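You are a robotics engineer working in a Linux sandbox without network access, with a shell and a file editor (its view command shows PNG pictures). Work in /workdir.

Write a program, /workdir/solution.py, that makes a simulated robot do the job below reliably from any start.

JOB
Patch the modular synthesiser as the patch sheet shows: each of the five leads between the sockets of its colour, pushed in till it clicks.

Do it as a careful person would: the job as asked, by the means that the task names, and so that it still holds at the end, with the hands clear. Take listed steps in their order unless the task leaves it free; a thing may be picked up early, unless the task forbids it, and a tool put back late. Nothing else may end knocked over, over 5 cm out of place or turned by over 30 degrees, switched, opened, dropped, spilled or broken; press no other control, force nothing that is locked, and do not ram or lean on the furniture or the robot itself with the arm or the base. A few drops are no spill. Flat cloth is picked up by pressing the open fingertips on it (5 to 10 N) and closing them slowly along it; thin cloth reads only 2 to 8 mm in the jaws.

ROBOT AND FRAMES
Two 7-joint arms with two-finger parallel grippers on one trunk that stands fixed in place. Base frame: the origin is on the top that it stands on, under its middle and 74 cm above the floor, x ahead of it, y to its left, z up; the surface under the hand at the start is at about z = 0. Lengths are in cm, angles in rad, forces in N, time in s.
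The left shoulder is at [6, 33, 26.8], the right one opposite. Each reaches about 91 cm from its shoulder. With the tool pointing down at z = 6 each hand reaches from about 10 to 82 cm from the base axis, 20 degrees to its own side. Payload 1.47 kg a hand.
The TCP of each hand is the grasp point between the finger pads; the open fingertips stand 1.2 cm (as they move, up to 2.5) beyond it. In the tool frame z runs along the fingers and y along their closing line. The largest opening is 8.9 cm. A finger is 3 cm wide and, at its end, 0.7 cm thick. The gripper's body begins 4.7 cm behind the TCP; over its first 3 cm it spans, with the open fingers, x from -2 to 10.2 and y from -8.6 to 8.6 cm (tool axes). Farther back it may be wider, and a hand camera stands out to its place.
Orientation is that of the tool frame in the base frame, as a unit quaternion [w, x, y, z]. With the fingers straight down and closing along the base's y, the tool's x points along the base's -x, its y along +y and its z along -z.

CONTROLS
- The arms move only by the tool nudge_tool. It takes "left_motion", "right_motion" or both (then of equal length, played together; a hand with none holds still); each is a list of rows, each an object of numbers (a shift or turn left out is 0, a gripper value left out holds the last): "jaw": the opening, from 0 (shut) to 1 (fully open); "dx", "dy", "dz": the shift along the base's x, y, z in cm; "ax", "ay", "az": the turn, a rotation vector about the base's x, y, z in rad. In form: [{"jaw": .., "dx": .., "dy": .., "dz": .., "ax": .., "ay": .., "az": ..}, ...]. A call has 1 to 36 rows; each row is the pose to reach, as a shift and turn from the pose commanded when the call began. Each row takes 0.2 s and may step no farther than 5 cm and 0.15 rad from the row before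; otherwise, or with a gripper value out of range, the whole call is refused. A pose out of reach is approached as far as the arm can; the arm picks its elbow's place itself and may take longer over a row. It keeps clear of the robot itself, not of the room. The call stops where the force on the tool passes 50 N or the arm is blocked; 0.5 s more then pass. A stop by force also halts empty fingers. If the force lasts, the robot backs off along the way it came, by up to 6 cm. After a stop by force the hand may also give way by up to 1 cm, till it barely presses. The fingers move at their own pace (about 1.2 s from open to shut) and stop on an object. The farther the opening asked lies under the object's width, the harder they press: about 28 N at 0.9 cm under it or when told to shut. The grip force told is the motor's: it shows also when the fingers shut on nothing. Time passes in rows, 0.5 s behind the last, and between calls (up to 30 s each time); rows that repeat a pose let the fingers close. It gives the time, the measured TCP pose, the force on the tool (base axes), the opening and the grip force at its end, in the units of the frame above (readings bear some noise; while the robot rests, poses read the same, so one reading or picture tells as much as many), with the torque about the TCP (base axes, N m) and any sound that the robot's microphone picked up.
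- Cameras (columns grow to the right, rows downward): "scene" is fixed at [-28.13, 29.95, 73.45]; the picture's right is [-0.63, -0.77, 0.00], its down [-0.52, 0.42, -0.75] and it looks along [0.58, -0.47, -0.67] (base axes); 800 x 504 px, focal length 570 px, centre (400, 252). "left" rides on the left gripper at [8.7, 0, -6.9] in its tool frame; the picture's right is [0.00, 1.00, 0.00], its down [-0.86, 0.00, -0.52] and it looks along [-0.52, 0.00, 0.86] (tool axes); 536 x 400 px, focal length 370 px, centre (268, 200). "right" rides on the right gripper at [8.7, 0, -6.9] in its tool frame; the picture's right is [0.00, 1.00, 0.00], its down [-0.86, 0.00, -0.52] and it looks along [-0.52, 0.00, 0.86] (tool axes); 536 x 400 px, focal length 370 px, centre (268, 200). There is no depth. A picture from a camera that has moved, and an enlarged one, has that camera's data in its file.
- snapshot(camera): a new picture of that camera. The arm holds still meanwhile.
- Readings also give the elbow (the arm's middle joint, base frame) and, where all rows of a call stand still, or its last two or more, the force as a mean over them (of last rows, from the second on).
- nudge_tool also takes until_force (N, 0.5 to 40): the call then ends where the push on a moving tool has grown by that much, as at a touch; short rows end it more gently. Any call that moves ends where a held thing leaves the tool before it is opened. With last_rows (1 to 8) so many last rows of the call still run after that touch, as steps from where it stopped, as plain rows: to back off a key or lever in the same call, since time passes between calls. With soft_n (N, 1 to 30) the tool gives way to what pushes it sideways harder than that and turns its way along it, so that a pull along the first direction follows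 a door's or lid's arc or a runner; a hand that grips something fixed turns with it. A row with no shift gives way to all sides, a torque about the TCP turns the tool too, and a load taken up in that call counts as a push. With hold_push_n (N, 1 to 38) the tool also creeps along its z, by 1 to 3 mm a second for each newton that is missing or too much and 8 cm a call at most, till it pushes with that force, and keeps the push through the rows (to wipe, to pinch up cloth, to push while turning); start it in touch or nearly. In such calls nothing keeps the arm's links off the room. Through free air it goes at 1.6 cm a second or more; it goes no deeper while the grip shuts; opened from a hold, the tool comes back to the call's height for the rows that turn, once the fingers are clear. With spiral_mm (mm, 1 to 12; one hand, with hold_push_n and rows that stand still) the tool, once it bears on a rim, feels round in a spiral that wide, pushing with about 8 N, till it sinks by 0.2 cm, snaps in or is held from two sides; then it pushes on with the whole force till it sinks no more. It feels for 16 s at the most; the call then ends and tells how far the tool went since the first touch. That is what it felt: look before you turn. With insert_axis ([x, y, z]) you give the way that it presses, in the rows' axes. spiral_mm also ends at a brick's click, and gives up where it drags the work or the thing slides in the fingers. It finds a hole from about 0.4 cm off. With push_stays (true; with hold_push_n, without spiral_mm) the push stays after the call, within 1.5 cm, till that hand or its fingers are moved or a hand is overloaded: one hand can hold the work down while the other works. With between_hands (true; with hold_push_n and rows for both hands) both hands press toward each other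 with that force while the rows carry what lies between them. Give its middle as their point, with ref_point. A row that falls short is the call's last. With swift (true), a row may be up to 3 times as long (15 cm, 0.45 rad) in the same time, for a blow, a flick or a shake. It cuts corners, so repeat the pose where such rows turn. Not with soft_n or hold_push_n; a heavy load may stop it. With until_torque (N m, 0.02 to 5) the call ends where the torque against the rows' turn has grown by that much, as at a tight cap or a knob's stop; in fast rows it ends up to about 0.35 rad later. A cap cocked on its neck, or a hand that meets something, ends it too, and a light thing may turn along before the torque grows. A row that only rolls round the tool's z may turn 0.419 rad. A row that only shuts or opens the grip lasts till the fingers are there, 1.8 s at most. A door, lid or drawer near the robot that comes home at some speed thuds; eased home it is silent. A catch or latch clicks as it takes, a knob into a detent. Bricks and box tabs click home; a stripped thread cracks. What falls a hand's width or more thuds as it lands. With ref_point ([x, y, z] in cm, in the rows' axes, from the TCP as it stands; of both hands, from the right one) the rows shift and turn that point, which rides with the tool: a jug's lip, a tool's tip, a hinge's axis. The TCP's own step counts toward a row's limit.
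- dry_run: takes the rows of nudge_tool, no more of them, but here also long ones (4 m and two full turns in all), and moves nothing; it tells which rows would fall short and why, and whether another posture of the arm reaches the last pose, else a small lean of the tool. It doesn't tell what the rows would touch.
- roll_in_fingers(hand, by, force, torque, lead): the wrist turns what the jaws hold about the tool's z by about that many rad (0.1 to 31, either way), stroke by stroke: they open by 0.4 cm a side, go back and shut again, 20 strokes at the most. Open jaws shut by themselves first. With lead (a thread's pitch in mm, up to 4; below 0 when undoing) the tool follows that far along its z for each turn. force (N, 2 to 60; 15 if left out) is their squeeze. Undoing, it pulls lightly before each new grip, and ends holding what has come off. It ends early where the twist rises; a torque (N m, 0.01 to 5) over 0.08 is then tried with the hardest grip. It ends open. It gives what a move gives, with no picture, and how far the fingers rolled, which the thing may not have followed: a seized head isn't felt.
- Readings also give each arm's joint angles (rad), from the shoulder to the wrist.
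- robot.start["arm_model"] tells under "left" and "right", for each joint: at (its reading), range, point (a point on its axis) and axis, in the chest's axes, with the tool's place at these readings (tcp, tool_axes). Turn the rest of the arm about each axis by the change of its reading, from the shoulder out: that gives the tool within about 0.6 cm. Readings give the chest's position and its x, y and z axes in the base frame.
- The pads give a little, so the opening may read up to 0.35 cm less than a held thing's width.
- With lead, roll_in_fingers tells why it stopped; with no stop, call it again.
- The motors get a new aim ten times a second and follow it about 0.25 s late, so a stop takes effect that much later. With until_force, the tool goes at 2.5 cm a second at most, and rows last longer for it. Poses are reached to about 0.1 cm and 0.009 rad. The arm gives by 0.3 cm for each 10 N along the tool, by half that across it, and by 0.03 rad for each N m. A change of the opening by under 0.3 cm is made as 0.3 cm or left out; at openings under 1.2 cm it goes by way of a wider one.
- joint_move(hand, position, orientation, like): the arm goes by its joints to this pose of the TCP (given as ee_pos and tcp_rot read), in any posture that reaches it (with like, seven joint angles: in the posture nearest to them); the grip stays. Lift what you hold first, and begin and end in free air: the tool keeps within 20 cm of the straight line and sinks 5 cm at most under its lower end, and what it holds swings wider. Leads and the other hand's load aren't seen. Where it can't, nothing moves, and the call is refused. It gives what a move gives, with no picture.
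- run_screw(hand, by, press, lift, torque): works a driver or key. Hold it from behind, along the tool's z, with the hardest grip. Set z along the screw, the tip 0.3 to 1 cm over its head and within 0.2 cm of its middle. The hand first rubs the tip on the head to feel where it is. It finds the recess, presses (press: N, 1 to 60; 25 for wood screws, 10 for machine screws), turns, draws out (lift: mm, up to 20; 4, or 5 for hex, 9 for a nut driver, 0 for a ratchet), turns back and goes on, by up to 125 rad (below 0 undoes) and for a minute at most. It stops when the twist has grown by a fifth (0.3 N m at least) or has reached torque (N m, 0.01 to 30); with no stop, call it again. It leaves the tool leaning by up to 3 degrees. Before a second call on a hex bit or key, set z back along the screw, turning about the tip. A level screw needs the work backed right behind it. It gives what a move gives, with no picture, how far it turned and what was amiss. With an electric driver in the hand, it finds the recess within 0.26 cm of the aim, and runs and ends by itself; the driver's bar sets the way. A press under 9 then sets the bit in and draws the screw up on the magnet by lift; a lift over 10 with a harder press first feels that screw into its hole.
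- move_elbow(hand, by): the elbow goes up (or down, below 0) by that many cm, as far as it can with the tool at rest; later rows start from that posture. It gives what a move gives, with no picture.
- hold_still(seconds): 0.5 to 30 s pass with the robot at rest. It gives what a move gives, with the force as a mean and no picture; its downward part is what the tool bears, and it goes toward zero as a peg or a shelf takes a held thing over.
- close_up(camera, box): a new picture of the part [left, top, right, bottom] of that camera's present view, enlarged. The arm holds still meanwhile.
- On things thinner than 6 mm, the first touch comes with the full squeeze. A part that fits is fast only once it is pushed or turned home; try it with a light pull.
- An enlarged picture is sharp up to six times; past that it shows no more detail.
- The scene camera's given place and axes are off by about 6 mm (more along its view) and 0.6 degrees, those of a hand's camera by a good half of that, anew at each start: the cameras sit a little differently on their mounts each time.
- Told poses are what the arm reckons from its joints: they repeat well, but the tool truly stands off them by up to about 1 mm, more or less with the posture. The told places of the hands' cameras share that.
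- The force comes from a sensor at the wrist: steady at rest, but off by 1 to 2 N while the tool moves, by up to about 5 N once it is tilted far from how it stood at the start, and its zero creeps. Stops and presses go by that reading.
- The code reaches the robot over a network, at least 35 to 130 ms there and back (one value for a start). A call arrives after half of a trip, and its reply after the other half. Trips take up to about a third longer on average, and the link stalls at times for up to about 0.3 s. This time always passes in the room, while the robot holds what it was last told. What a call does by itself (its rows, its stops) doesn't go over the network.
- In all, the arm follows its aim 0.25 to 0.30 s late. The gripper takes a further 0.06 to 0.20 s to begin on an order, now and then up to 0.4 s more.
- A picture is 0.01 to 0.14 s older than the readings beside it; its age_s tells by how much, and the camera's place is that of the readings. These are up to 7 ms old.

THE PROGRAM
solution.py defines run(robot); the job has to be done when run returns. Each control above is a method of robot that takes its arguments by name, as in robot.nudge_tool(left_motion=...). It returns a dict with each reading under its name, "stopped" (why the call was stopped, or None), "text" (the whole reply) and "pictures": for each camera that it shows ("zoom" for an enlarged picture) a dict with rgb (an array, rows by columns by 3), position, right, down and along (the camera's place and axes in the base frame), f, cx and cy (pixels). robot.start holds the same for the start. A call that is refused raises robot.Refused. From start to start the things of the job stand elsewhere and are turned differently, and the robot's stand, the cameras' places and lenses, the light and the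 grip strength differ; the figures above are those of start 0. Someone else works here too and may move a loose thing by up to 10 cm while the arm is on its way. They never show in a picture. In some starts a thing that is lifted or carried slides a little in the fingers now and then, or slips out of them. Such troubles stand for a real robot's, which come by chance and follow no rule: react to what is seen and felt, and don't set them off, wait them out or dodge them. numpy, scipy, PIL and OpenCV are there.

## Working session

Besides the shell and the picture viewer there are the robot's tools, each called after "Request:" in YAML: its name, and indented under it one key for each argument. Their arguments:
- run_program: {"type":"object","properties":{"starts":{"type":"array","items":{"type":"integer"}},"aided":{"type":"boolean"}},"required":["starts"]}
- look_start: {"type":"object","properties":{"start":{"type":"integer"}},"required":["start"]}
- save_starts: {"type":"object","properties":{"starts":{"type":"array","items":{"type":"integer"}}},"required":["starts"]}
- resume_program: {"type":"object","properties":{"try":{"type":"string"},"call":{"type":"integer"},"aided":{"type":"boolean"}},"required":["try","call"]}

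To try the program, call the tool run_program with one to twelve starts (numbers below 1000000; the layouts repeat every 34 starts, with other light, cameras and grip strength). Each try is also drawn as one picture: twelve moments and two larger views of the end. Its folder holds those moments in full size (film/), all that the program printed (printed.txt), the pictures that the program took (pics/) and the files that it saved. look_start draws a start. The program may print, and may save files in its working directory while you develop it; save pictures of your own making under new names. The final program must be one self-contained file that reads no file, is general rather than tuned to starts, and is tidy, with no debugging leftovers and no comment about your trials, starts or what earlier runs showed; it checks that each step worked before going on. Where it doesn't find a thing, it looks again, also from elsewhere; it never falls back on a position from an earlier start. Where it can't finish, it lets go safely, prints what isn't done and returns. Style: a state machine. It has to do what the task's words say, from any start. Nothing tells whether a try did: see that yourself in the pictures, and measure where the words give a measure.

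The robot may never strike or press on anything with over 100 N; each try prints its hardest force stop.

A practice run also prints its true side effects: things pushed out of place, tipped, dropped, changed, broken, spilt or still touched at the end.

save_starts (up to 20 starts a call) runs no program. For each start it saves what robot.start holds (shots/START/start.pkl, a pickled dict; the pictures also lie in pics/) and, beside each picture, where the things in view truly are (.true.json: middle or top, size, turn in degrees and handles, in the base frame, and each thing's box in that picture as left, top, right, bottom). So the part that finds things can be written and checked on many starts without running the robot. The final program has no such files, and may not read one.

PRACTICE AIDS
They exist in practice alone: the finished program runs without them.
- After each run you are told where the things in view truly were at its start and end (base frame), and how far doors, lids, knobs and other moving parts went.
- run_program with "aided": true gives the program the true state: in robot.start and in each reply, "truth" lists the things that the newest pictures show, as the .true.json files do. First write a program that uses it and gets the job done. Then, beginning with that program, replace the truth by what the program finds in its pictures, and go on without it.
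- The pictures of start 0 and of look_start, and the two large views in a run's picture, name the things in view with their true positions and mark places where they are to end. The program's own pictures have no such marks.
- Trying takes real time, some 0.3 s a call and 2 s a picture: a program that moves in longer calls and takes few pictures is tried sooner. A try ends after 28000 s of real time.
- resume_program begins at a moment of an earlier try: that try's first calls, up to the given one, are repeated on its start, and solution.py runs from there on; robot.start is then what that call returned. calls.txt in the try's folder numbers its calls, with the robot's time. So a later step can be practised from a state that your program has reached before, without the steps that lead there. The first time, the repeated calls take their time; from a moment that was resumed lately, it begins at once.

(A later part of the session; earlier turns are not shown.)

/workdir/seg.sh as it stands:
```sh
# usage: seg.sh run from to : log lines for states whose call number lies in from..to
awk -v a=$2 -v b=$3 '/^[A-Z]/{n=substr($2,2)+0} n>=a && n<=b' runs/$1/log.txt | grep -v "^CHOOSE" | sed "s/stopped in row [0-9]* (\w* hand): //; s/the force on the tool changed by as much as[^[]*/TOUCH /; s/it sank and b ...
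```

```bash
cd /workdir && cat src/h_plan.py; cat e9.py | head -80
```

```text
# ----------------------------------------------------------------- planning

PIN_JAW, BARREL_JAW, CATCH_JAW, LOOK_JAW = 2.0, 2.6, 3.4, 5.0
FINGER_THICKNESS = 0.75
LIFT_Z, CATCH_Z = 42.0, 21.7
CATCH_SLANT, TAKE_SLANT = 24.0, 15.0
# A lead without kinks in the holder's frame: the plug in its fingers, and the one that hangs free.
PINCHED = Plug((-FINGER_HALF - 0.2, 0, FINGER_REACH - 0.5), (1, 0, 0))
HANGING = Plug((-11.4, 0, 30.3), (0, 0, 1))


def pin_grip(plug, skew, tilt):
    """The pose that pinches a lying plug's pin, with the camera beyond its tip."""
    level = heading(azimuth_of(plug.axis))
    room = 0.2 + BARREL_RADIUS * (np.sin(np.radians(abs(skew))) + np.tan(np.radians(-tilt)))
    point = plug.front + room * level
    height = max(0.5, plug.along(PIN_LENGTH / 2)[2])
    return pose_at(np.r_[point[:2], height], azimuth_of(level) + skew, tilt,
                   ref=(-FINGER_HALF, 0, FINGER_REACH - min(0.48, height - 0.14)))


def side_grip(plug, skew, tilt):
    """The pose that takes a lying plug across its barrel."""
    middle = plug.along(-BARREL_LENGTH / 2)
    corner = np.r_[middle[:2], max(0.15, middle[2] - 0.48)]
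    return pose_at(corner, azimuth_of(plug.axis) + skew, tilt, ref=(FINGER_HALF * np.sign(tilt), 0, FINGER_REACH))


# The parts by which a lying plug is taken: their grips, their radii and the openings for them.
PARTS_TO_TAKE = {"pin": (pin_grip, PIN_RADIUS, PIN_JAW), "barrel": (side_grip, BARREL_RADIUS, BARREL_JAW)}


def table_grip(plug, part, angles, others):
    """The pose that takes a lying plug, set aside to miss other plugs, and how far the fingers still overlap them."""
    grip_of, radius, jaw = PARTS_TO_TAKE[part]
    grip = grip_of(plug, *angles)
    balls = np.concatenate([other.balls() for other in others] + [[(0, 0, 99, 0)]])
    corner = np.array([FINGER_HALF, jaw / 2 + FINGER_THICKNESS, FINGER_REACH + 1])
    options = []
    for aside in np.linspace(-1, 1, 9) * (jaw / 2 - radius - 0.2):
        pose = backed(grip, y=aside)
        gap = (box_distance(to_tool(pose, balls[:, :3]), -corner, corner) - balls[:, 3]).min()
        options.append((min(gap, 0.3) - abs(aside) / 20, pose, max(0, -gap)))
    return max(options, key=lambda option: option[0])[1:]


def barrel_grip(plug, azimuth, slant, twist=0.0, spare=0.2):
    """The pose that takes a plug from behind, slanted so that its cord passes the hand.

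    It leaves `spare` of the barrel's front free.
    """
    closing = heading(azimuth - 90)
    closing = turn(np.radians(twist) * plug.axis) @ unit(closing - (closing @ plug.axis) * plug.axis)
    outward = np.cross(closing, plug.axis)
    sin, cos = np.sin(np.radians(slant)), np.cos(np.radians(slant))
    axes = np.c_[sin * plug.axis + cos * outward, closing, cos * plug.axis - sin * outward]
    aside = 0.5 * (slant >= CATCH_SLANT)
    ends = plug.along(-(FINGER_HALF + aside) * sin - spare)
    return np.r_[ends - axes @ (-aside, 0, FINGER_REACH), angles_of(axes, azimuth)]


def between_pads(plug):
    """A plug in the tool's frame, once the fingers have centred it."""
    return Plug(plug.front * [1, 0, 1], plug.axis * [1, 0, 1])


def held_at(slant):
    plug = Plug(np.zeros(3), -UP)
    return plug.in_tool(barrel_grip(plug, 0, slant))


def slant_of(held):
    return np.degrees(np.arctan2(held.axis[0], held.axis[2]))


def upright(held, front, azimuth):
    """The pose that holds a plug upright with its barrel's front at a point."""
    return pose_at(front, azimuth, slant_of(held), ref=held.front)


def level(held, laid, lean=52):
    """The pose that lays a held plug on the table as `laid`, as nearly as that lean of the hand allows."""
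    slant, azimuth = slant_of(held), azimuth_of(laid.axis)
    tilt = slant - np.copysign(90, slant)
    steep = max(0, abs(tilt) - lean)
    return pose_at(laid.front + steep / 70 * UP, azimuth + 180 * (slant < 0), tilt - np.copysign(steep, tilt),
                   ref=held.front)


def lowest_corner(pose):
    """The height of the fingertips."""
    return to_base(pose, [(x, 0, FINGER_REACH) for x in (-FINGER_HALF, FINGER_HALF)])[:, 2].min()


def backed(pose, x=0.0, y=0.0, z=0.0):
    """A pose shifted along the tool's own axes."""
    return np.r_[to_base(pose, (x, y, z)), pose[3:]]


def hanging_cord(hanging, pose):
    """Points of the lead that hangs from a hand."""
    arch = np.array([(-5, 0, 2.5), (-8, 0, 4), (-10.5, 0, 7), (-12, 0, 10)])
    return to_base(pose, np.r_[arch, np.linspace(arch[-1], hanging.along(PIN_LENGTH), 8)])


def passes_cord(grip):
    """Whether a hand that catches a plug leans away far enough from the cord above it."""
    return axes_of(grip)[2, 2] > -np.cos(np.radians(19))


def table_approach(grip, back):
    """The poses from which a lying plug is looked at, and the grip itself."""
    return [shifted(grip, 12 * UP - back * heading(grip[3])), shifted(grip, 5.5 * UP), grip]


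def catch_approach(grip):
    """The poses from which a hanging plug is looked at, and the grip itself."""
    ahead = heading(grip[3])
    return [shifted(backed(grip, y=y), 3 * ahead + 8 * UP) for y in (-4.5, 4.5)] \
        + [shifted(grip, 3.5 * ahead + 1.5 * UP), grip]


def take_approach(grip):
    """The way to a plug in the other hand: two of its poses are for looking."""
    return [backed(grip, y=y, z=z) for y, z in ((-3, -9), (-3, -4.5), (3, -4.5), (0, -3.5), (0, 0))]


def first(options):
    return next(iter(options), None)


class Planner:
    """Chooses poses that the arms reach and that keep clear of things."""

    def __init__(self, arms, room):
        self.arms, self.room = arms, room

    def socket(self, index, height=0.0):
        return self.room.synth.to_base(SOCKETS[index], PANEL_Z + height)

    # Plugs on the table.

    def seizing(self, hand, grip, jaw):
        """The posture in which a hand begins its way to a grip on the table, or None."""
        for back in (4, 0):
            above, *down = table_approach(grip, back)
            for start, _ in self.arms.stances(hand, above, self.arms.home, down, jaw):
                return start
        return None

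    def seizures(self, plugs, holders, others, failed):
        """Ways to take one of a lead's plugs from the table, best first.

        Each is the hand, whether it can lift the lead at once, the plug, its part, the angles and the posture.
        """
        grips = [("pin", (skew, tilt)) for skew in (0, 9, -9, 16, -16) for tilt in (0, -8)] \
            + [("pin", (skew, tilt)) for skew in (0, 9, -9) for tilt in (-25, -38)] \
            + [("barrel", (skew, tilt)) for skew in (0, 12, -12, 180, 192, 168) for tilt in (0, -25, -38, -52, 25, 37)]
        options = []
        for hand, plug, (part, (skew, tilt)) in itertools.product(HANDS, plugs, grips):
            if part == "pin" and plug.neighbours:
                continue
            grip, overlap = table_grip(plug, part, (skew, tilt), [other for other in others if other is not plug])
            direct = hand in holders and part == "pin" and tilt >= -8
            cost = abs(skew) / 10 - tilt / 6 if direct \
                else 4 + (part == "pin") + abs(wrap(2 * skew)) / 25 + abs(tilt) / 30 + (skew > 90) / 2
            cost += abs(plug.front[1] - 33 * SIDE[hand]) / 40 + 15 * overlap
            cost += 2.5 * sum(np.linalg.norm(plug.front - place) < 1 for which, place in failed if which == part)
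            options.append((cost, grip, hand, direct, plug, part, (skew, tilt)))
        for _, grip, hand, direct, plug, part, angles in sorted(options, key=lambda option: option[0]):
            posture = self.seizing(hand, grip, PARTS_TO_TAKE[part][2])
            if posture is not None:
                yield hand, direct, plug, part, angles, posture

    def places(self, near, holders, others, spin, trail):
        """Places near a plug, best first, where it could lie so that a holder can pinch its pin.

        It is turned by `spin` at most, and `trail` of its cord needs room behind it.
        """
        others = np.array([p.along(-d) for p in others for d in range(-1, 15, 2)] + [(0, 0, 99)])
        bases = np.array([(6, 33, 0), (6, -33, 0), (0, 0, 0)])
        options = []
        for x, aside, turned in itertools.product(range(16, 32, 3), range(-27, 28, 3), range(-spin, spin + 1, 25)):
            laid = Plug((x, near.front[1] + aside, BARREL_RADIUS + 0.1), heading(azimuth_of(near.axis) + turned))
            line = laid.along(np.arange(3, -trail - 1, -3)[:, None])
            case = box_distance(self.room.synth.to_local(line), np.r_[-CASE_HALF, -9], np.r_[CASE_HALF, 9])
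            if case.min() > 3.5 and self.room.sheet_distance(line).min() > 2 and np.abs(line[:, 1]).max() < 56 \
                    and ball_distance(line, np.zeros(len(line)), bases, 9) > 0:
                crowding = max(0, 4.5 - ball_distance(line[:3], np.zeros(3), others, 0))
                options.append((np.linalg.norm(laid.front - near.front) / 8 + abs(turned) / 40 + crowding, laid))
        for _, laid in sorted(options, key=lambda option: option[0])[:400]:
            if any(all(self.seizing(h, shifted(pin_grip(laid, skew, 0), (-1, aside, 0)), PIN_JAW) is not None
                       for skew, aside in ((8, 1), (-8, -1))) for h in holders):
                yield laid

    def clearing(self, hand, held, holders, others):
        """Steps that move a plug, just taken from the table, to such a place.  Gives None if there is none."""
        here = self.arms.pose[hand]
        for laid in self.places(held.in_base(here), holders, others, 50, 9):
            down = level(held, laid)
            down[3] = here[3] + wrap(down[3] - here[3])
            for height in (3.0, 8.0):
                steps = [shifted(here, height * UP), shifted(down, height * UP), down]
                if self.arms.can_follow(hand, steps + [shifted(down, 12 * UP)]):
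                    return steps
        return None

    def laying(self, hand, held, holders, others):
        """The posture from which a lead that hangs from a hand is laid out on the table, and the steps."""
        for taker in sorted({hand, *holders}, key=lambda h: (h not in holders, h != hand)):
            near = Plug((22, self.room.synth.origin[1] + 26 * SIDE[taker], 0), (0, -SIDE[taker], 0))
            for laid in self.places(near, [taker], others, 175, 21):
                for down in (level(held, laid, lean) for lean in (52, 37, 22)):
                    steps = [shifted(down, 20 * UP - 9 * laid.axis), shifted(down, 3 * UP), down]
                    above = np.r_[steps[0][:2], LIFT_Z, down[3], 0, 0]
                    for start, _ in self.arms.stances(hand, above, self.arms.home, steps + [shifted(down, 12 * UP)]):
                        return start, steps
        raise Trouble("there is no place to lay the lead down")

    def lift(self, hand):
        """The pose to which a hand draws a lead up."""
        here, shoulder = self.arms.pose[hand], self.arms.chain[hand].shoulder
        places = sorted(itertools.product((22, 18, 26, 30), here[1] + np.arange(-36, 37, 6)),
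                        key=lambda p: abs(p[0] - 22) + abs(p[1] - here[1]))
        for place, share in itertools.product(places, (0, 1)):
            swing = wrap(azimuth_of(place - shoulder[:2]) - azimuth_of(here[:3] - shoulder))
            goal = np.r_[place, LIFT_Z, here[3] + share * swing, 0, 0]
            if self.arms.can_follow(hand, [goal]):
                return goal
        raise Trouble("there is no way to lift the lead")

    # Plugs in the hands.

    def azimuths(self, socket, held, mate, taken):
        """Azimuths for pushing a plug home, best first, with its cord leading toward `mate`."""
        ideal = azimuth_of(self.socket(socket) - mate)
        cords = np.array([self.socket(i, h) for i in taken for h in (1, 3, 5, 7, 9)]).reshape(-1, 3)
        options = []
        for off in (0, 20, -20, 40, -40, 55, -55, 70, -70):
            pose = upright(held, self.socket(socket), ideal + off)
            balls = to_base(pose, HAND_BALLS[:, :3] + np.outer(HAND_BALLS[:, 4], [0, BARREL_JAW, 0]))
            gaps = np.linalg.norm(balls[:, None] - cords, axis=-1) - HAND_BALLS[:, 3:4] - 0.6
            crowding = np.maximum(0, 1.5 - gaps.min(0)).reshape(-1, 5).max(1).sum()
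            options.append((abs(off) / 60 + crowding, ideal + off))
        return [azimuth for _, azimuth in sorted(options)]

    def descent(self, socket, held, azimuth, heights):
        """The poses down to a socket, and those that leave it again."""
        poses = [upright(held, self.socket(socket, height), azimuth) for height in heights]
        return poses + retreat(poses[-1])

    def carries(self, holder, socket, held, taken, q, margin=0.1):
        """Steps of both hands to the first socket, and the postures after them."""
        inserter, side = OTHER[holder], SIDE[holder]
        jaws = {holder: 0.4, inserter: BARREL_JAW}
        for azimuth in self.azimuths(socket, held, self.socket(socket) + (0, side, 0), taken):
            poses = self.descent(socket, held, azimuth, (18, 8, 0))
            if not self.arms.trace([{inserter: pose} for pose in poses], {inserter: q[inserter]}, jaws, margin):
                continue
            for tilt, toward in itertools.product((0, 25), 90 * side + np.array([0, 20, -20, 40, -40])):
                escort = np.r_[self.socket(socket, 28.5 - tilt / 6) + 11.5 * heading(toward), toward, tilt, 0]
                steps = [{inserter: pose, holder: shifted(escort, lift * UP)}
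                         for pose, lift in zip(poses, (14, 4, 0, 0, 0))]
                last = abs(wrap(toward - azimuth - 180)) <= 72 and self.arms.trace(steps, q, jaws, margin)
                if last:
                    yield steps, last
                    break

    def catches(self, holder, ends, taken, pinched, hanging, missed=()):
        """The holder's pose, the inserter's azimuth and both postures for catching the free plug.

        All that follows has to be in reach.  `missed` holds the bearings from the holder that have failed.
        """
        arms, inserter, side = self.arms, OTHER[holder], SIDE[holder]
        best = np.clip(self.room.synth.origin[1] + 12 * side, -14, 22)
        escorts = (np.r_[self.socket(ends[0], 25) + 11.5 * heading(toward), toward, 25, 0]
                   for toward in side * np.array([90, 70, 50]))
        posture = first(q for escort in escorts for q, _ in arms.stances(holder, escort, {}))
        if posture is None or not first(self.takes(holder, ends, taken, pinched, {holder: posture})):
            return
        options = []
        for aside, ahead, turned, bearing in itertools.product((0, -6, 6, -12, 12, -20, 20), (0, 4), (0, -25, 25, -45, 45),
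                                                               (0, 25, -25, 55, -55, 80, -80, 105, -105)):
            hang = pose_at((22 + ahead, best + side * aside, CATCH_Z), side * (90 + turned), ref=hanging.front)
            azimuth = hang[3] + 180 + side * bearing
            grip = barrel_grip(hanging.in_base(hang), azimuth, CATCH_SLANT)
            cost = abs(aside) / 6 + ahead / 2 + (abs(turned) + abs(turned + bearing) + abs(bearing) / 2) / 50
            cost += 6 * sum(abs(wrap(azimuth - hang[3] - other)) < 45 for other in missed)
            if passes_cord(grip) and (missed or hanging is not HANGING or cost < 4 and abs(bearing) < 30):
                options.append((cost, hang, azimuth, grip))
        for _, hang, azimuth, grip in sorted(options, key=lambda option: option[0]):
            look, *then = catch_approach(grip)
            holding = first(arms.stances(holder, hang, arms.home))
            catching = holding and first(arms.stances(inserter, look, {holder: holding[0]}, then, CATCH_JAW))
            if catching:
                q = {holder: holding[0], inserter: catching[1]}
                carry = first(self.carries(holder, ends[0], held_at(CATCH_SLANT), taken, q, 0.25))
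                if carry and first(self.takes(holder, ends, taken, pinched, carry[1])):
                    yield hang, azimuth, {holder: holding[0], inserter: catching[0]}

    def holders(self, ends_for, taken):
        """The hands that could hold a lead while the other one plugs it in."""
        return [hand for hand in HANDS if first(self.catches(hand, ends_for(hand), taken, PINCHED, HANGING))]

    def takes(self, holder, ends, taken, pinched, q):
        """Ways to hand the second plug over: the holder's pose, the grip's angles, the inserter's posture."""
        arms, inserter, side = self.arms, OTHER[holder], SIDE[holder]
        for (twist, slack), (away, ahead), off in itertools.product(((0, 0.15), (35, 0.15), (-35, 0.15), (0, 0)),
                                                                    ((10, 0), (5, 0), (10, 6)), (0, 20, -20, 40, -40)):
            azimuth = 90 * side + off
            place = self.socket(ends[0], 19) + away * heading(azimuth) + (ahead, 0, 0)
            offer = pose_at(place, azimuth, 30, ref=pinched.front)
            offering = arms.trace([{holder: offer}], q, {holder: 0.4}, 0.25)
            if not offering or not arms.trace([{holder: backed(offer, x=3, z=-3)}], offering):
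                continue
            start, *then = take_approach(barrel_grip(pinched.in_base(offer), azimuth, TAKE_SLANT, twist))
            for begin, end in arms.stances(inserter, start, offering, then, CATCH_JAW):
                if arms.chain[inserter].slack(end) > slack \
                        and self.second(inserter, ends, held_at(TAKE_SLANT), taken, {**arms.home, inserter: end}, 0.25):
                    yield offer, (azimuth, TAKE_SLANT, twist), begin

    def descents(self, ends, held, taken):
        """The ways down to the second socket, best first."""
        return [self.descent(ends[1], held, azimuth, (13, 7, 0))
                for azimuth in self.azimuths(ends[1], held, self.socket(ends[0]), {*taken, ends[0]})]

    def second(self, inserter, ends, held, taken, q, margin=0.1):
        """The best of them that the arm can follow from a posture, or None."""
        return first(poses for poses in self.descents(ends, held, taken)
                     if self.arms.trace([{inserter: pose} for pose in poses], q, {inserter: BARREL_JAW}, margin))


def retreat(pose):
    """The poses by which open fingers leave a plug that stands upright."""
    ahead = heading(pose[3])
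    return [shifted(pose, 2.5 * ahead + 4 * UP), shifted(pose, 2.5 * ahead + 18 * UP)]
import io,contextlib
def run(robot):
    out=[]
    with contextlib.redirect_stdout(io.StringIO()): go(robot,out)
    print('\n'.join(out))
def go(robot,out):
    b=B(robot); h='left'
    def rep(r,h,name=None):
        s=''
        if name:
            b.snap('scene',name); rr=b.call('snapshot',camera='scene')
            s=str([(t['name'][:5],t.get('corners',t['centre'])) for t in rr['truth'] if t['name'][:3]=='red' or 'osc' in t['name']])
        out.append(f'{b.pose(h)[0]} F {r[h+"_wrist_force"]} w {r[h+"_grip_width"]} {r["stopped"] and r["stopped"][:40]} {[l for l in r["text"].split(chr(10)) if "heard" in l]}'+s)
    for k in('left','right'): b.move(k,b.cmd[k][0]+[-8,0,6])
    h='right'
    b.jmove(h,[26,-42,20],tool(90)); b.move(h,jaw=.13)
    for t in (0,10,20,30,-10,-20,-30,-45):
        b.move(h,[26,-42,4],tool(90,t)); b.move(h,[26,-42,3.1]); r=b.move(h,[26,-42,1.8],step=.05,until_force=2); out.append(f'tilt {t} z {b.pose(h)[0][2]} F {r[h+"_wrist_force"]}')
        b.move(h,[26,-42,4])
    b.move(h,[26,-42,20],tool(90,0))
    a=np.radians(4); u=np.array([np.cos(a),np.sin(a),0]); v=np.array([-u[1],u[0],0]); c=np.array([22.3,1.5,0])
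    b.jmove('left',c+v*19+[0,0,20],tool(-86,10)); b.move('right',c-v*19+[0,0,20],tool(94,10))
    for h,s in(('left',1),('right',-1)):
        b.move(h,c+s*v*19+[0,0,4.2],jaw=.6); r=b.move(h,c+s*v*16+[0,0,4.2],step=.15,until_force=2.5); rep(r,h)
    mid=(b.pose('left')[0]-b.pose('right')[0])/2
    def both(rows,name):
        r=b.call('nudge_tool',left_motion=rows,right_motion=rows,hold_push_n=15,between_hands=True,ref_point=list(map(float,mid))); rep(r,'left'); rep(r,'right',name); return r
    d=-v*4
    rows=[{}]*6+[dict(dz=.4*i) for i in(1,2,3)]+[dict(dz=1.2,dx=d[0]*i/5,dy=d[1]*i/5) for i in range(1,6)]
    r=both(rows,'c0'); out.append(r['text'][-500:])
    r=both([dict(dz=-.3*i) for i in(1,2,3,4)],'c1')
    for h,s in(('left',1),('right',-1)):
        b.cmd[h]=b.pose(h); b.move(h,b.cmd[h][0]+s*v*2)
    for h in('left','right'): b.move(h,b.cmd[h][0]+[0,0,15])
    h='right'
    b.move(h,[12,-14,20],tool(1))
    b.move(h,[9.2,-14.9,8],tool(1),jaw=.3); b.move(h,[9.2,-14.9,2.7]); r=b.move(h,jaw=0,extra=4); rep(r,h)
    for i,p in enumerate(([5,-14.9,8],[5,-14.9,20],[8,-14.9,33])):
        rep(b.move(h,p,until_force=3.5,step=1),h,'p%d'%i)
```

```bash
cd /workdir && cat src/a_geom.py; cat dev.py
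```

```text
"""Patch the modular synthesiser as its patch sheet shows.

A plug lies flat but has to go in upright, so both hands work on each lead.
The holder picks one plug up by its pin and lifts it till the other one hangs
free.  The inserter takes the hanging plug and pushes it home, then takes the
held plug over and pushes that one home too.

Lengths are in cm, forces in N and angles in degrees (joint angles in rad).
A pose is [x, y, z, azimuth of the hand's camera, tilt, roll].
"""
import copy
import enum
import itertools
import re

import cv2
import numpy as np
from scipy import ndimage
from scipy.optimize import least_squares
from scipy.spatial.transform import Rotation

HANDS = ("left", "right")
OTHER = {"left": "right", "right": "left"}
SIDE = {"left": 1, "right": -1}
COLOURS = ("red", "yellow", "green", "blue", "white")
UP = np.array([0.0, 0.0, 1.0])

# The gripper.
OPENING = 8.89
FINGER_REACH = 2.54
FINGER_HALF = 1.5

# A plug, measured along its axis from the front face of its barrel.
PIN_LENGTH, PIN_RADIUS = 1.4, 0.175
BARREL_LENGTH, BARREL_RADIUS = 2.2, 0.6
GUARD_LENGTH, CORD_RADIUS = 1.0, 0.2

# The synthesiser, in its own frame (x to the rear, y to the left).
CASE_HALF = np.array([8.2, 16.0])
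PANEL_Z, KNOB_Z = 4.8, 6.4
SOCKETS = np.array([(x, 12.5 - 5 * c) for x in (0.48, -4.42) for c in range(6)])
KNOBS = np.array([(4.4, 12.5 - 5 * c) for c in range(6)])


class Trouble(Exception):
    """A step did not work out."""


# ----------------------------------------------------------------- geometry

def unit(v):
    return np.asarray(v, float) / np.linalg.norm(v)


def heading(azimuth):
    a = np.radians(azimuth)
    return np.array([np.cos(a), np.sin(a), 0.0])


def azimuth_of(v):
    return np.degrees(np.arctan2(v[1], v[0]))


def wrap(angle):
    return (angle + 180.0) % 360.0 - 180.0


def turn(rotvec):
    return cv2.Rodrigues(np.asarray(rotvec, float))[0]


def rotvec_of(matrix):
    return cv2.Rodrigues(np.ascontiguousarray(matrix))[0].ravel()


def axes_of(pose):
    """The tool's axes.  At no tilt it points down; tilt > 0 lowers the camera."""
    azimuth, tilt, roll = np.radians(pose[3:])
    return (turn([0, 0, azimuth - np.pi]) @ turn([0, -tilt, 0]) @ turn([roll, 0, 0])
            * [-1, 1, -1])


def angles_of(axes, near=0.0):
    yaw, pitch, roll = Rotation.from_matrix(axes * [-1, 1, -1]).as_euler("ZYX", degrees=True)
    return np.array([near + wrap(yaw + 180 - near), -pitch, roll])


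def pose_at(point, azimuth, tilt=0.0, roll=0.0, ref=(0, 0, 0)):
    """The pose that puts the tool's point `ref` at `point`."""
    pose = np.r_[point, azimuth, tilt, roll].astype(float)
    pose[:3] -= axes_of(pose) @ ref
    return pose


def shifted(pose, shift):
    return pose + np.r_[shift, 0, 0, 0]


def to_base(pose, local):
    return pose[:3] + np.asarray(local) @ axes_of(pose).T


def to_tool(pose, point):
    return (np.asarray(point) - pose[:3]) @ axes_of(pose)


class Frame:
    """The place and turn of a thing that stands on the table."""

    def __init__(self, x, y, yaw):
        self.origin, self.yaw = np.array([x, y, 0.0]), yaw
        self.axes = turn([0, 0, np.radians(yaw)])

    def to_base(self, xy, z=0.0):
        return self.origin + np.asarray(xy) @ self.axes[:, :2].T + z * UP

    def to_local(self, points):
        return (np.asarray(points) - self.origin) @ self.axes


# --------------------------------------------------------------- kinematics

# Balls that cover an arm when it stands straight up: the number of joints
# that carry the ball, its place from the shoulder, and its radius.
ARM_BALLS = np.array([
    (0, 0, 0, -24, 5.2), (0, 0, 0, -19, 5.0), (0, 0, 0, -14, 5.0), (0, 0, 0, -9, 5.2),
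    (1, 0, -2, -2, 6.2), (2, 0, 6.5, 0, 5.8), (2, 0, 6, 7, 5.8), (2, 0, 2, 11, 6.0),
    (2, 0, 0, 17, 5.5), (3, 1, 0, 23, 6.0),
    (3, 5.2, 4, 29.3, 5.5), (3, 5.2, -4, 29.3, 5.5), (4, 1, 0, 35, 6.5), (4, -2.5, 0, 42, 5.2),
    (5, -2.5, 0, 49, 4.8), (5, -2.5, 0, 56, 5.8),
    (5, -2.5, 2.5, 63.6, 4.8), (5, -2.5, -2.5, 63.6, 4.8),
    (6, -10.1, 0, 64, 5.0), (6, -10.1, 0, 69.5, 4.6)])
# Balls that cover the hand: place in the tool frame, radius, share of the opening.
HAND_BALLS = np.array([
    (0, 0, -14, 4.3, 0), (0, 0, -10, 4.0, 0), (0, 2.6, -7, 2.4, 0), (0, -2.6, -7, 2.4, 0),
    (-3.8, 0, -10.2, 2.2, 0), (6.2, 0, -10.2, 1.4, 0), (9.0, 0, -7.3, 2.3, 0),
    (0, 3.4, -4, 1.6, 0.36), (0, -3.4, -4, 1.6, -0.36),
    (0, 0.9, -1.2, 1.6, 0.5), (0, -0.9, -1.2, 1.6, -0.5),
    (0.8, 0.3, 1.6, 0.75, 0.5), (0.8, -0.3, 1.6, 0.75, -0.5),
    (-0.8, 0.3, 1.6, 0.75, 0.5), (-0.8, -0.3, 1.6, 0.75, -0.5)])
RADII = np.r_[ARM_BALLS[:, 4], HAND_BALLS[:, 3]]
ARM = slice(0, len(ARM_BALLS))
TRUNK = slice(0, 10)
MOVING = slice(10, None)
FOREHAND = slice(len(ARM_BALLS) - 4, None)
FINGERS = slice(len(RADII) - 6, None)


class Chain:
    """The kinematics of one arm, solved the way its controller does."""

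    def __init__(self, model, chest):
        self.low, self.high = np.array(model["range"]).T
        self.low[3] = 0.55  # the elbow stays bent
        self._set(np.array(model["point"]) + chest, np.array(model["axis"]),
                  np.array(model["tcp"]) + chest, np.array(model["tool_axes"]).T)
        tcp, axes, points, joint_axes, _, _ = self.forward(-np.array(model["at"]))
        self._set(points, joint_axes, tcp, axes)
        self.shoulder = points[0]

    def _set(self, points, joint_axes, tcp, axes):
        self.points, self.tcp, self.axes = points, tcp, axes
        self.joint_axes = joint_axes / np.linalg.norm(joint_axes, axis=1)[:, None]
        self.cross = np.array([np.cross(np.eye(3), a) for a in self.joint_axes])
        self.cross2 = self.cross @ self.cross

    def forward(self, q):
        steps = (np.eye(3) + np.sin(q)[:, None, None] * self.cross
                 + (1 - np.cos(q))[:, None, None] * self.cross2)
        turns, shifts = np.empty((8, 3, 3)), np.zeros((8, 3))
        turns[0] = np.eye(3)
        points = np.empty((7, 3))
        for i in range(7):
            points[i] = turns[i] @ self.points[i] + shifts[i]
            turns[i + 1] = turns[i] @ steps[i]
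            shifts[i + 1] = points[i] - turns[i + 1] @ self.points[i]
        joint_axes = np.einsum("nij,nj->ni", turns[:7], self.joint_axes)
        return (turns[7] @ self.tcp + shifts[7], turns[7] @ self.axes,
                points, joint_axes, turns, shifts)

    def solve(self, pose, q, free=np.ones(7), rounds=25):
        """The joint angles near q that reach the pose, or None.  Limits are not heeded."""
        goal = axes_of(pose)
        for _ in range(rounds):
            tcp, axes, points, a, _, _ = self.forward(q)
            error = np.r_[(pose[:3] - tcp) / 30, rotvec_of(goal @ axes.T)]
            if np.abs(error).max() < 2e-3:
                return q
            lever = (tcp - points) / 30
            jacobian = free * np.vstack([(a[:, [1, 2, 0]] * lever[:, [2, 0, 1]]
                                          - a[:, [2, 0, 1]] * lever[:, [1, 2, 0]]).T, a.T])
            step = jacobian.T @ np.linalg.solve(jacobian @ jacobian.T + 1e-4 * np.eye(6), error)
            q = q + step * min(1, 0.5 / np.abs(step).max())
        return None

    def posture(self, pose, swivel):
        """The posture for a pose with the elbow up and the third joint at `swivel`, or None."""
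        wrist = to_base(pose, (0, 0, -22)) - self.shoulder
        stretch = np.clip(np.linalg.norm(wrist) / 66, 0.15, 0.95)
        bend = np.pi - 2 * np.arcsin(stretch)
        lean = np.arctan2(np.hypot(*wrist[:2]), wrist[2]) - bend / 2
        outward = np.arctan2(wrist[1], wrist[0]) * self.joint_axes[0, 2]
        q = np.array([outward - swivel, lean, swivel, bend, 0, np.pi - lean - bend, 0])
        _, axes, _, joint_axes, _, _ = self.forward(q)
        along, x, goal = joint_axes[6], axes[:, 0], axes_of(pose)[:, 0]
        q[6] = np.arctan2(np.cross(x, goal) @ along, x @ goal)
        q = self.solve(pose, q, np.arange(7) != 2)
        if q is None:
            return None
        q[::2] = (q[::2] + np.pi) % (2 * np.pi) - np.pi
        return q if self.slack(q) > 0.1 else None

    def slack(self, q):
        """How far the nearest joint is from its limit."""
        return min((q - self.low).min(), (self.high - q).min())

    def balls(self, q, opening):
        tcp, axes, _, _, turns, shifts = self.forward(q)
        link = ARM_BALLS[:, 0].astype(int)
        arm = np.einsum("nij,nj->ni", turns[link], ARM_BALLS[:, 1:4] + self.shoulder) + shifts[link]
        hand = HAND_BALLS[:, :3] + np.outer(HAND_BALLS[:, 4], [0, opening, 0])
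        return np.vstack([arm, tcp + hand @ axes.T])

# ---- development wrapper
import pickle,time,traceback,os,re
np.set_printoptions(precision=2,suppress=True,linewidth=170)
import sys,types
_m=sys.modules['solmod']=types.ModuleType('solmod')
for _k,_v in list(globals().items()):
    if isinstance(_v,type) and _v.__module__==Job.__module__ and _k!='Job' or _k=='Job': setattr(_m,_k,_v)
for _k,_v in list(vars(_m).items()):
    if isinstance(_v,type): _v.__module__='solmod'
RESUME=None
SCENES=True
STOP_AFTER=None
LIMIT=2400
MAXTROUBLE=5
_D=dict(n=0,t=0,truth=[],job=None,pic=0)
_print=print
def say(*a): _print(*a,file=_D['log'],flush=True)
def print(*a): say('!!',*a)
_call=Arms.call
def call(s,control,**k):
    _D['n']+=1
    if time.time()-_D['t0']>LIMIT or _D['n']>900: raise SystemError('watchdog')
    try: r=_call(s,control,**k)
    except Trouble as e: say('   #%d'%_D['n'],e,{a:np.round(b,2).tolist() for a,b in k.items() if a=='like'},{h:s.q[h].round(2).tolist() for h in HANDS}); raise
    _D['t']=r.get('time',_D['t'])
    if r.get('pictures') and 'truth' in r: _D['truth']=r['truth']
    heard=re.findall(r'heard: .*',r['text'])
    if r.get('stopped') or heard or 'hold_push_n' in k:
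        h=[h for h in HANDS if h+'_motion' in k]
        say('   #%d'%_D['n'],(r.get('stopped') or '')[:75],heard,[(x,s.pose[x][:3].round(2).tolist(),s.force[x].tolist(),s.width[x]) for x in h],'d%.2f'%_D['job'].depth() if _D['job'].held and _D['job'].state.name[0]=='I' else '')
    _D['last']=r
    return r
Arms.call=call
_look=Eyes.look
def look(s,hand,*a,**k):
    v=_look(s,hand,*a,**k); j=_D['job']; r=_D['last']
    pickle.dump(dict(pictures=r['pictures'],hand=hand,pose=dict(s.arms.pose),width=dict(s.arms.width),mount=s.mounts[hand],cast=s.casts[hand],truth=r.get('truth'),colour=j.colour,state=j.state.name,synth=s.room.synth and (*s.room.synth.origin[:2],s.room.synth.yaw)),open('v%03d_%s_%s.pkl'%(_D['n'],j.state.name.lower(),j.colour),'wb'))
    return v
Eyes.look=look
def versus(what,colour,p,pose=None):
    if p is None: return say('  ',what,'none')
    T=[t for t in _D['truth'] if t['name']==colour+' mini plug']; q=p if pose is None else p.in_base(pose); txt=''
    if T:
        t=min(T,key=lambda t:np.linalg.norm(t['centre']-q.along(-.9))); e=q.along(-.9)-t['centre']
        txt='err %s tilt %.0f/%d'%(e if pose is None else e@axes_of(pose),np.degrees(np.arccos(-q.axis[2])),t['tilt'])
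    say('   #%d %s %.2f'%(_D['n'],what,p.score),p.front,p.axis,txt)
def spy(name,tool=False):
    f=getattr(Eyes,name)
    def g(s,hand,colour,*a,**k):
        r=f(s,hand,colour,*a,**k); versus(name,colour,r[0] if isinstance(r,tuple) else r,s.arms.pose[hand] if tool else None); return r
    setattr(Eyes,name,g)
spy('refine_lying'); _sp=Eyes.standing_plug
def sp(s,hand,colour,mouth):
    r=_sp(s,hand,colour,mouth); versus('standing',colour,r); return r
Eyes.standing_plug=sp
spy('plug_in_air'); spy('held_plug',True)
def run(robot):
    _D['log']=open('log.txt','w'); t0=_D['t0']=time.time()
    try:
        if RESUME:
            j,_D['n']=pickle.load(open(RESUME,'rb')); j.arms.robot=robot; j.arms._read(robot.start)
        else: j=Job(robot)
        _D['job']=j; steps=0; tr0=j.troubles
        while j.state is not State.DONE and steps!=STOP_AFTER and j.troubles-tr0<=MAXTROUBLE:
            j.arms.robot=None; pickle.dump((j,_D['n']),open('job%03d.pk'%_D['n'],'wb')); j.arms.robot=robot
            was=j.state; say('%s #%d t=%.0f real=%.0f'%(was.name,_D['n'],_D['t'],time.time()-t0),j.colour,j.holder,j.target[1:3] if was in(State.PICK,State.CLEAR) else '')
            j.step(); steps+=1
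            if was in(State.SURVEY,State.SEARCH) and j.room.synth: say('  ',j.room.synth.origin,j.room.synth.yaw,j.piles,{c:[(p.front[:2].round().tolist(),*p.neighbours) for p in l] for c,l in j.lying.items()})
            if SCENES and was not in(State.CHOOSE,State.SURVEY): j.arms.call('snapshot',camera='scene')
        say('END',len(j.seated),j.seated,_D['t'],time.time()-t0); _print('END',len(j.seated),'troubles',j.troubles)
    except Exception: say(traceback.format_exc()[-900:]); _print('EXC')
```

```bash
cd /workdir && bash seg.sh 026_start19 270 300 200; cat sc.py; ls runs/026_start19/pics | sed -n 1,200p | tr '\n' ' ' | cut -c1-2500
```

```text
INSERT_FIRST #273 t=553 yellow right 
   #278 TOUCH 'left', [19.28, 18.66, 9.43], [0.3, -0.2, 1.0], 1.25)] d-0.05
   #280 held_plug 0.69 [-0.27 -0.    3.66] [0.41 0.   0.91] err [0.01 0.05 0.01] tilt 0/0
   #282 TOUCH 'left', [20.88, 18.69, 8.53], [0.4, -1.1, 2.1], 1.25)] d0.91
   #284 standing 0.97 [19.44 17.73  5.35] [-0. -0. -1.] err [-0.06  0.03  0.05] tilt 0/0
   #287 TOUCH ['heard: snap'] [('left', [20.05, 18.09, 7.67], [0.4, 0.5, 1.8], 1.25)] d1.56
   #289 standing 0.83 [19.44 17.73  4.7 ] [-0. -0. -1.] err [-0.06  0.03 -0.1 ] tilt 0/0
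   #291  ['heard: pop'] [('left', [22.03, 19.47, 25.64], [-0.1, -0.2, 0.3], 2.59)] 
TAKE #293 t=588 yellow right 
   #301 plug_in_air 0.95 [19.48  7.85 23.81] [ 0.   -0.76 -0.65] err [-0.03 -0.06 -0.01] tilt 50/50
# usage: sc.py run:call ... -> montage of the scene pictures taken at (or just after) those calls, or views 'run:vN'
from dv import *
ims=[]
for a in sys.argv[1:]:
    r,n=a.split(':'); D=glob.glob('runs/%s_start%s'%tuple(r.split('s')))[0]
    if n[0]=='v':
        f=min(glob.glob(D+'/v[0-9]*'),key=lambda f:abs(int(os.path.basename(f)[1:4])-int(n[1:]))); im=cv2.resize(bgr(load(f)),(536,400))
    else:
        fs=sorted(glob.glob(D+'/pics/*_scene.png')); f=min(fs,key=lambda f:abs(int(os.path.basename(f).split('_')[0])-int(n))); im=cv2.imread(f)[20:420,130:666]
    im=(255*(im/255.)**.75).astype(np.uint8); im=cv2.resize(im,(480,358),interpolation=cv2.INTER_AREA); cv2.putText(im,r+' '+os.path.basename(f),(4,16),0,.5,(255,0,255)); ims.append(im)
ims+=[ims[0]*0]*(-len(ims)%3 if len(ims)>3 else 0)
cv2.imwrite('tmp/a.png',np.vstack([np.hstack(ims[i:i+3]) for i in range(0,len(ims),3)]))
000_left.json 000_left.png 000_right.json 000_right.png 000_scene.json 000_scene.png 011_right.json 011_right.png 014_right.json 014_right.png 016_right.json 016_right.png 019_right.json 019_right.png 021_right.json 021_right.png 023_right.json 023_right.png 026_right.json 026_right.png 029_right.json 029_right.png 031_right.json 031_right.png 040_left.json 040_left.png 043_left.json 043_left.png 045_left.json 045_left.png 047_left.json 047_left.png 050_left.json 050_left.png 053_left.json 053_left.png 056_left.json 056_left.png 064_zoom.json 064_zoom.png 066_zoom.json 066_zoom.png 076_scene.json 076_scene.png 084_zoom.json 084_zoom.png 087_zoom.json 087_zoom.png 089_zoom.json 089_zoom.png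 094_scene.json 094_scene.png 097_left.json 097_left.png 102_zoom.json 102_zoom.png 107_zoom.json 107_zoom.png 113_zoom.json 113_zoom.png 119_zoom.json 119_zoom.png 123_scene.json 123_scene.png 128_zoom.json 128_zoom.png 131_zoom.json 131_zoom.png 143_scene.json 143_scene.png 146_left.json 146_left.png 151_zoom.json 151_zoom.png 156_zoom.json 156_zoom.png 160_scene.json 160_scene.png 163_zoom.json 163_zoom.png 165_zoom.json 165_zoom.png 174_scene.json 174_scene.png 182_zoom.json 182_zoom.png 185_zoom.json 185_zoom.png 187_zoom.json 187_zoom.png 191_scene.json 191_scene.png 194_right.json 194_right.png 198_zoom.json 198_zoom.png 203_zoom.json 203_zoom.png 208_zoom.json 208_zoom.png 214_zoom.json 214_zoom.png 218_scene.json 218_scene.png 223_zoom.json 223_zoom.png 225_zoom.json 225_zoom.png 234_scene.json 234_scene.png 237_right.json 237_right.png 241_zoom.json 241_zoom.png 247_zoom.json 247_zoom.png 250_scene.json 250_scene.png 256_zoom.json 256_zoom.png 258_zoom.json 258_zoom.png 264_scene.json 264_scene.png 278_scene.json 278_scene.png 286_zoom.json 286_zoom.png 288_zoom.json 288_zoom.png 296_scene.json 296_scene.png 303_zoom.json 303_zoom.png 305_zoom.json 305_zoom.png 307_zoom.json 307_zoom.png 311_scene.json 311_scene.png 314_left.json 314_left.png 318_zoom.json 318_zoom.png 322_zoom.json 322_zoom.png 328_zoom.json 328_zoom.png 332_scene.json 332_scene.png 338_zoom.json 338_zoom.png 340_zoom.json 340_zoom.png 349_scene.json 349_scene.png 352_left.json 352_left.png 356_zoom.json 356_zoom.png 361_zoom.json 361_zoom.png 366_zoom.json 366_zoom.png 372_zoom.json 372_zoom.png 377_zoom.json 377_zoom.png 381_scene.json 381_scene.png 384_scene.json 384_scene.png 387_left.json 387_left.png 391_zoom.json 391_zoom.png 396_zoom.json 396_zoom.png 401_zoom.json 401_zoom.png 407_zoom
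```

```bash
cd /workdir && python sc.py 026s19:264 026s19:278 026s19:v275 026s19:v284 026s19:v289 026s19:296
```

```text
(no output)
```

View /workdir/tmp/a.png

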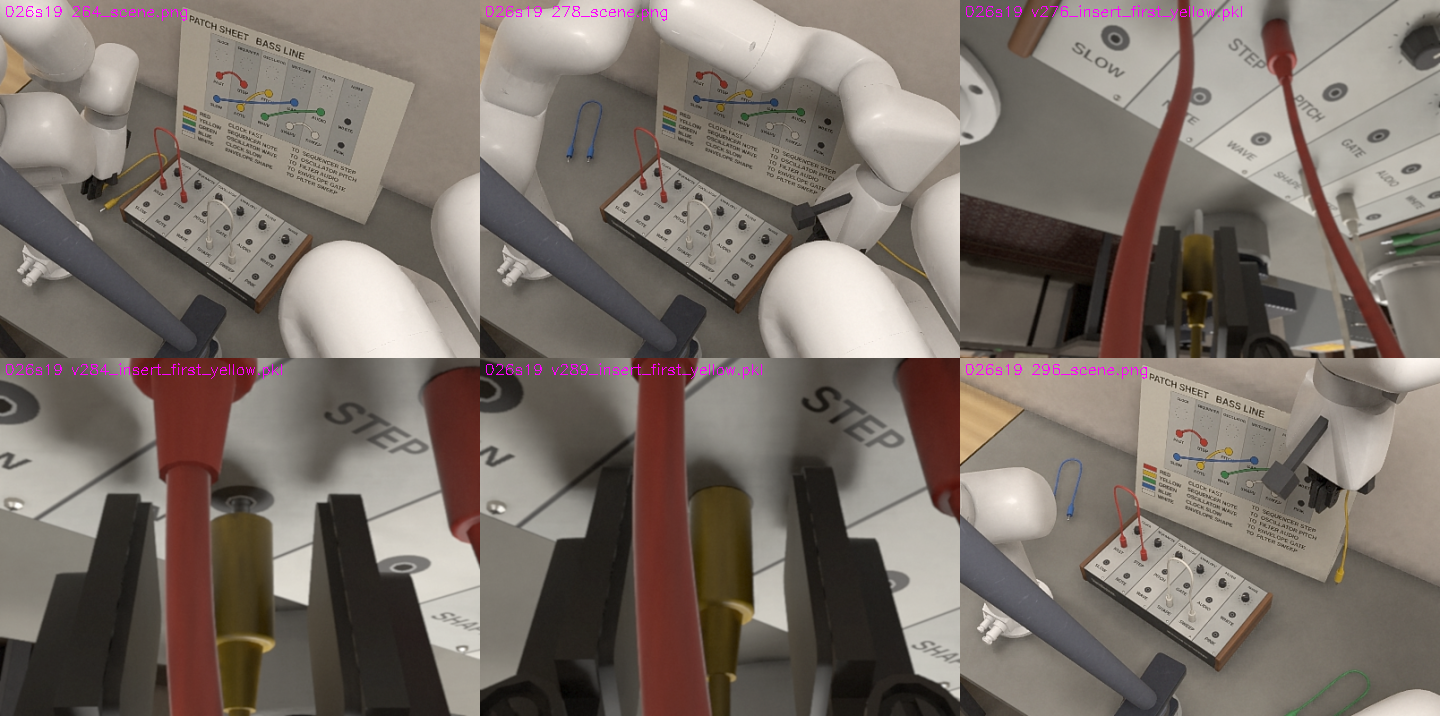

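```bash
cd /workdir && python sc.py 026s19:311 026s19:332 026s19:349 && grep -n "" runs/026_start19/calls.txt | sed -n 288,293p | cut -c1-300
```

```text
288:288 582.2 s nudge_tool
289:289 582.3 s close_up
290:290 583.9 s nudge_tool
291:291 586.5 s nudge_tool
292:292 588.2 s nudge_tool
293:293 588.4 s snapshot
```

View /workdir/tmp/a.png

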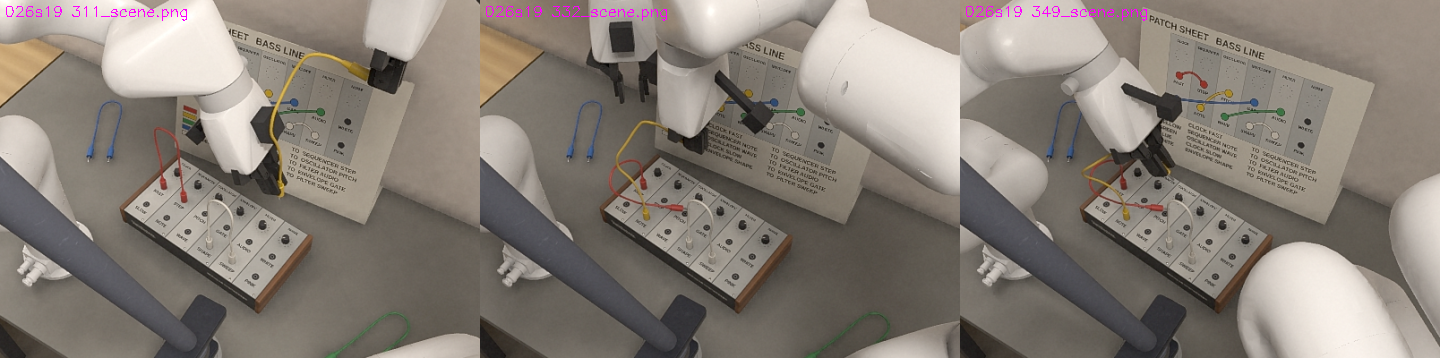

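```bash
cd /workdir && cat t15.py; cat t13.py | head -30
```

```text
from t13 import *
import traceback
class Kin(Fake):
    def __init__(s,n):
        super().__init__(n); s.t=0; s.calls=0; s.mingap=9; s.job=None
    def bind(s,a): s.a=a; s.q=dict(a.q); s.w=dict(a.width)
    def reply(s):
        r=dict(stopped=None,text='heard: snap',time=s.t); s.calls+=1
        for h in HANDS:
            p,R=s.a.chain[h].forward(s.q[h])[:2]; x,y,z,w=Rotation.from_matrix(R).as_quat()
            r.update({h+'_ee_pos':p,h+'_tcp_rot':[w,x,y,z],h+'_joint angles':s.q[h],h+'_grip_width':s.w[h],h+'_wrist_force':[0,0,0]})
        return r
    def hold_still(s,seconds): s.t+=seconds; return s.reply()
    def joint_move(s,hand,position,orientation,like):
        s.t+=.9+1.12*np.abs(s.q[hand]-like).max(); q=np.array(like); p,R=s.a.chain[hand].forward(q)[:2]
        s.q[hand]=s.a.chain[hand].solve(np.r_[p,angles_of(R)],q+np.random.normal(0,.02,7)*[1,0,1,0,1,0,1]); return s.reply()
    def nudge_tool(s,left_motion=None,right_motion=None,**k):
        M={h:m for h,m in(('left',left_motion),('right',right_motion)) if m}; base={h:s.a.chain[h].forward(s.q[h])[:2] for h in M}
        n=len(list(M.values())[0]); s.t+=.2*n+.6
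        for i in range(n):
            for h,m in M.items():
                r=m[i]; g=lambda *ks:np.array([r.get(k,0.) for k in ks]); p,R=base[h]
                q=s.a.chain[h].solve(np.r_[p+g('dx','dy','dz'),angles_of(turn(g('ax','ay','az'))@R)],s.q[h])
                if q is None or s.a.chain[h].slack(q)<0: return s.reply()
                s.q[h]=q
                if 'jaw' in r: s.w[h]=r['jaw']*OPENING or (.35 if s.job.state in(State.PICK,State.CLEAR) and s.job.target[1]=='pin' else 1.15)
            if k.get('until_force')==3 and s.job.state.name.startswith('INS') and s.job.held.in_base(s.a.pose_of(h,s.q[h],0)).along(1.4)[2]<4.8: return dict(s.reply(),stopped='touch')
            if s.calls: s.mingap=min(s.mingap,s.a.gap(s.q,True,s.w,M))
        return s.reply()
class FakeEyes(Eyes):
    def find_synth(s,h): s.arms.travel(h,camera_pose([24,-7,PANEL_Z],50,0,-22)); s.room.synth=Frame(*s.l['synth'])
    def read_patch(s,h): s.arms.travel(h,camera_pose([42,s.room.synth.origin[1],16],34,180,28)); s.room.sheet=Frame(*(s.l['sheet'] or (38,s.l['synth'][1],0))); return PATCH
    def calibrate(s,h): pass
    def look(s,*a): return None
    def follow_synth(s,*a): return True
    def refine_lying(s,h,c,p): return p
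    def plug_in_air(s,h,c,g,poses,d,e=()):
        for p in poses: s.arms.move({h:p})
        return g,[]
    def held_plug(s,h,c,held,e=()): held.score=1; return held,None
    def standing_plug(s,h,c,m): return Plug(m,-UP)
    def socket_place(s,v,i): return s.room.synth.to_base(SOCKETS[i],PANEL_Z)
class FakeJob(Job):
    def note(s,v): pass
    def scan(s,h): pass
    def search(s): return State.FINISH
def sim(n):
    np.random.seed(n)
    r=Kin(n); j=FakeJob(r); r.bind(j.arms); r.job=j; j.eyes=FakeEyes(j.arms,j.room); j.eyes.l=L[n]
    j.lying.update({c:[Plug(p+.9*heading(az),heading(az)) for p,az in ps] for c,ps in L[n]['plugs'].items()}); out=''; t=time.time()
    try:
        for i in range(60):
            if j.state in(State.FINISH,State.VERIFY): break
            if j.state in(State.PICK,State.CLEAR): out+=' %s%s%s%s'%('*' if j.state is State.CLEAR else '',j.colour[0],j.holder[0].upper(),('p' if j.state is State.CLEAR and j.target[1]=='pin' else '')+('' if j.target[2]==(0,0) else '%d/%d'%j.target[2]))
            if j.state is State.PUT_BACK: out+='^'
            j.steps+=1; j.state=getattr(j,j.state.name.lower())()
    except Trouble as e: out+=' !! %s %s @%d'%(j.state.name,e,[f.lineno for f in traceback.extract_tb(e.__traceback__) if 'j_job' in f.filename][-1])
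    print('%2d'%n,out,'| %ds %dc gap %.1f cpu %.0f'%(r.t,r.calls,r.mingap,time.time()-t),flush=True); return j
if __name__=='__main__':
    for n in eval(sys.argv[1]): sim(n)
from dv import *
L=pickle.load(open('tmp/layouts.pkl','rb'))
PATCH=dict(red=[0,1],yellow=[2,7],green=[4,8],blue=[3,6],white=[9,10])
class Fake:
    class Refused(Exception): pass
    def __init__(s,n): s.start=pickle.load(open(f'shots/{n}/start.pkl','rb'))
def setup(n):
    room=Room(); a=Arms(Fake(n),room); l=L[n]; room.synth=Frame(*l['synth']); room.sheet=Frame(*(l['sheet'] or (38,l['synth'][1],0)))
    return a,room,Planner(a,room),{c:[Plug(p+.9*heading(az),heading(az)) for p,az in ps] for c,ps in l['plugs'].items()}
if __name__=='__main__':
  for n in range(int(sys.argv[1]),34,2):
    a,room,P,plugs=setup(n); t=time.time(); out=[]; taken=[]
    for c in('red','white','yellow','green','blue'):
        txt=c[0]+':'
        for h in HANDS:
            ends=sorted(PATCH[c],key=lambda i:SIDE[h]*SOCKETS[i][1])
            pk=[x for x in (P.pick(h,p) for p in plugs.get(c,[])) if x]
            fit=P.lead_fits(h,ends,taken)
            txt+=(h[0].upper() if fit else h[0])+('%.1f'%min(pk)[0] if pk else '---')
        out.append(txt); taken+=PATCH[c]
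    print('%2d'%n,' '.join(out),'%.0fs'%(time.time()-t))
```

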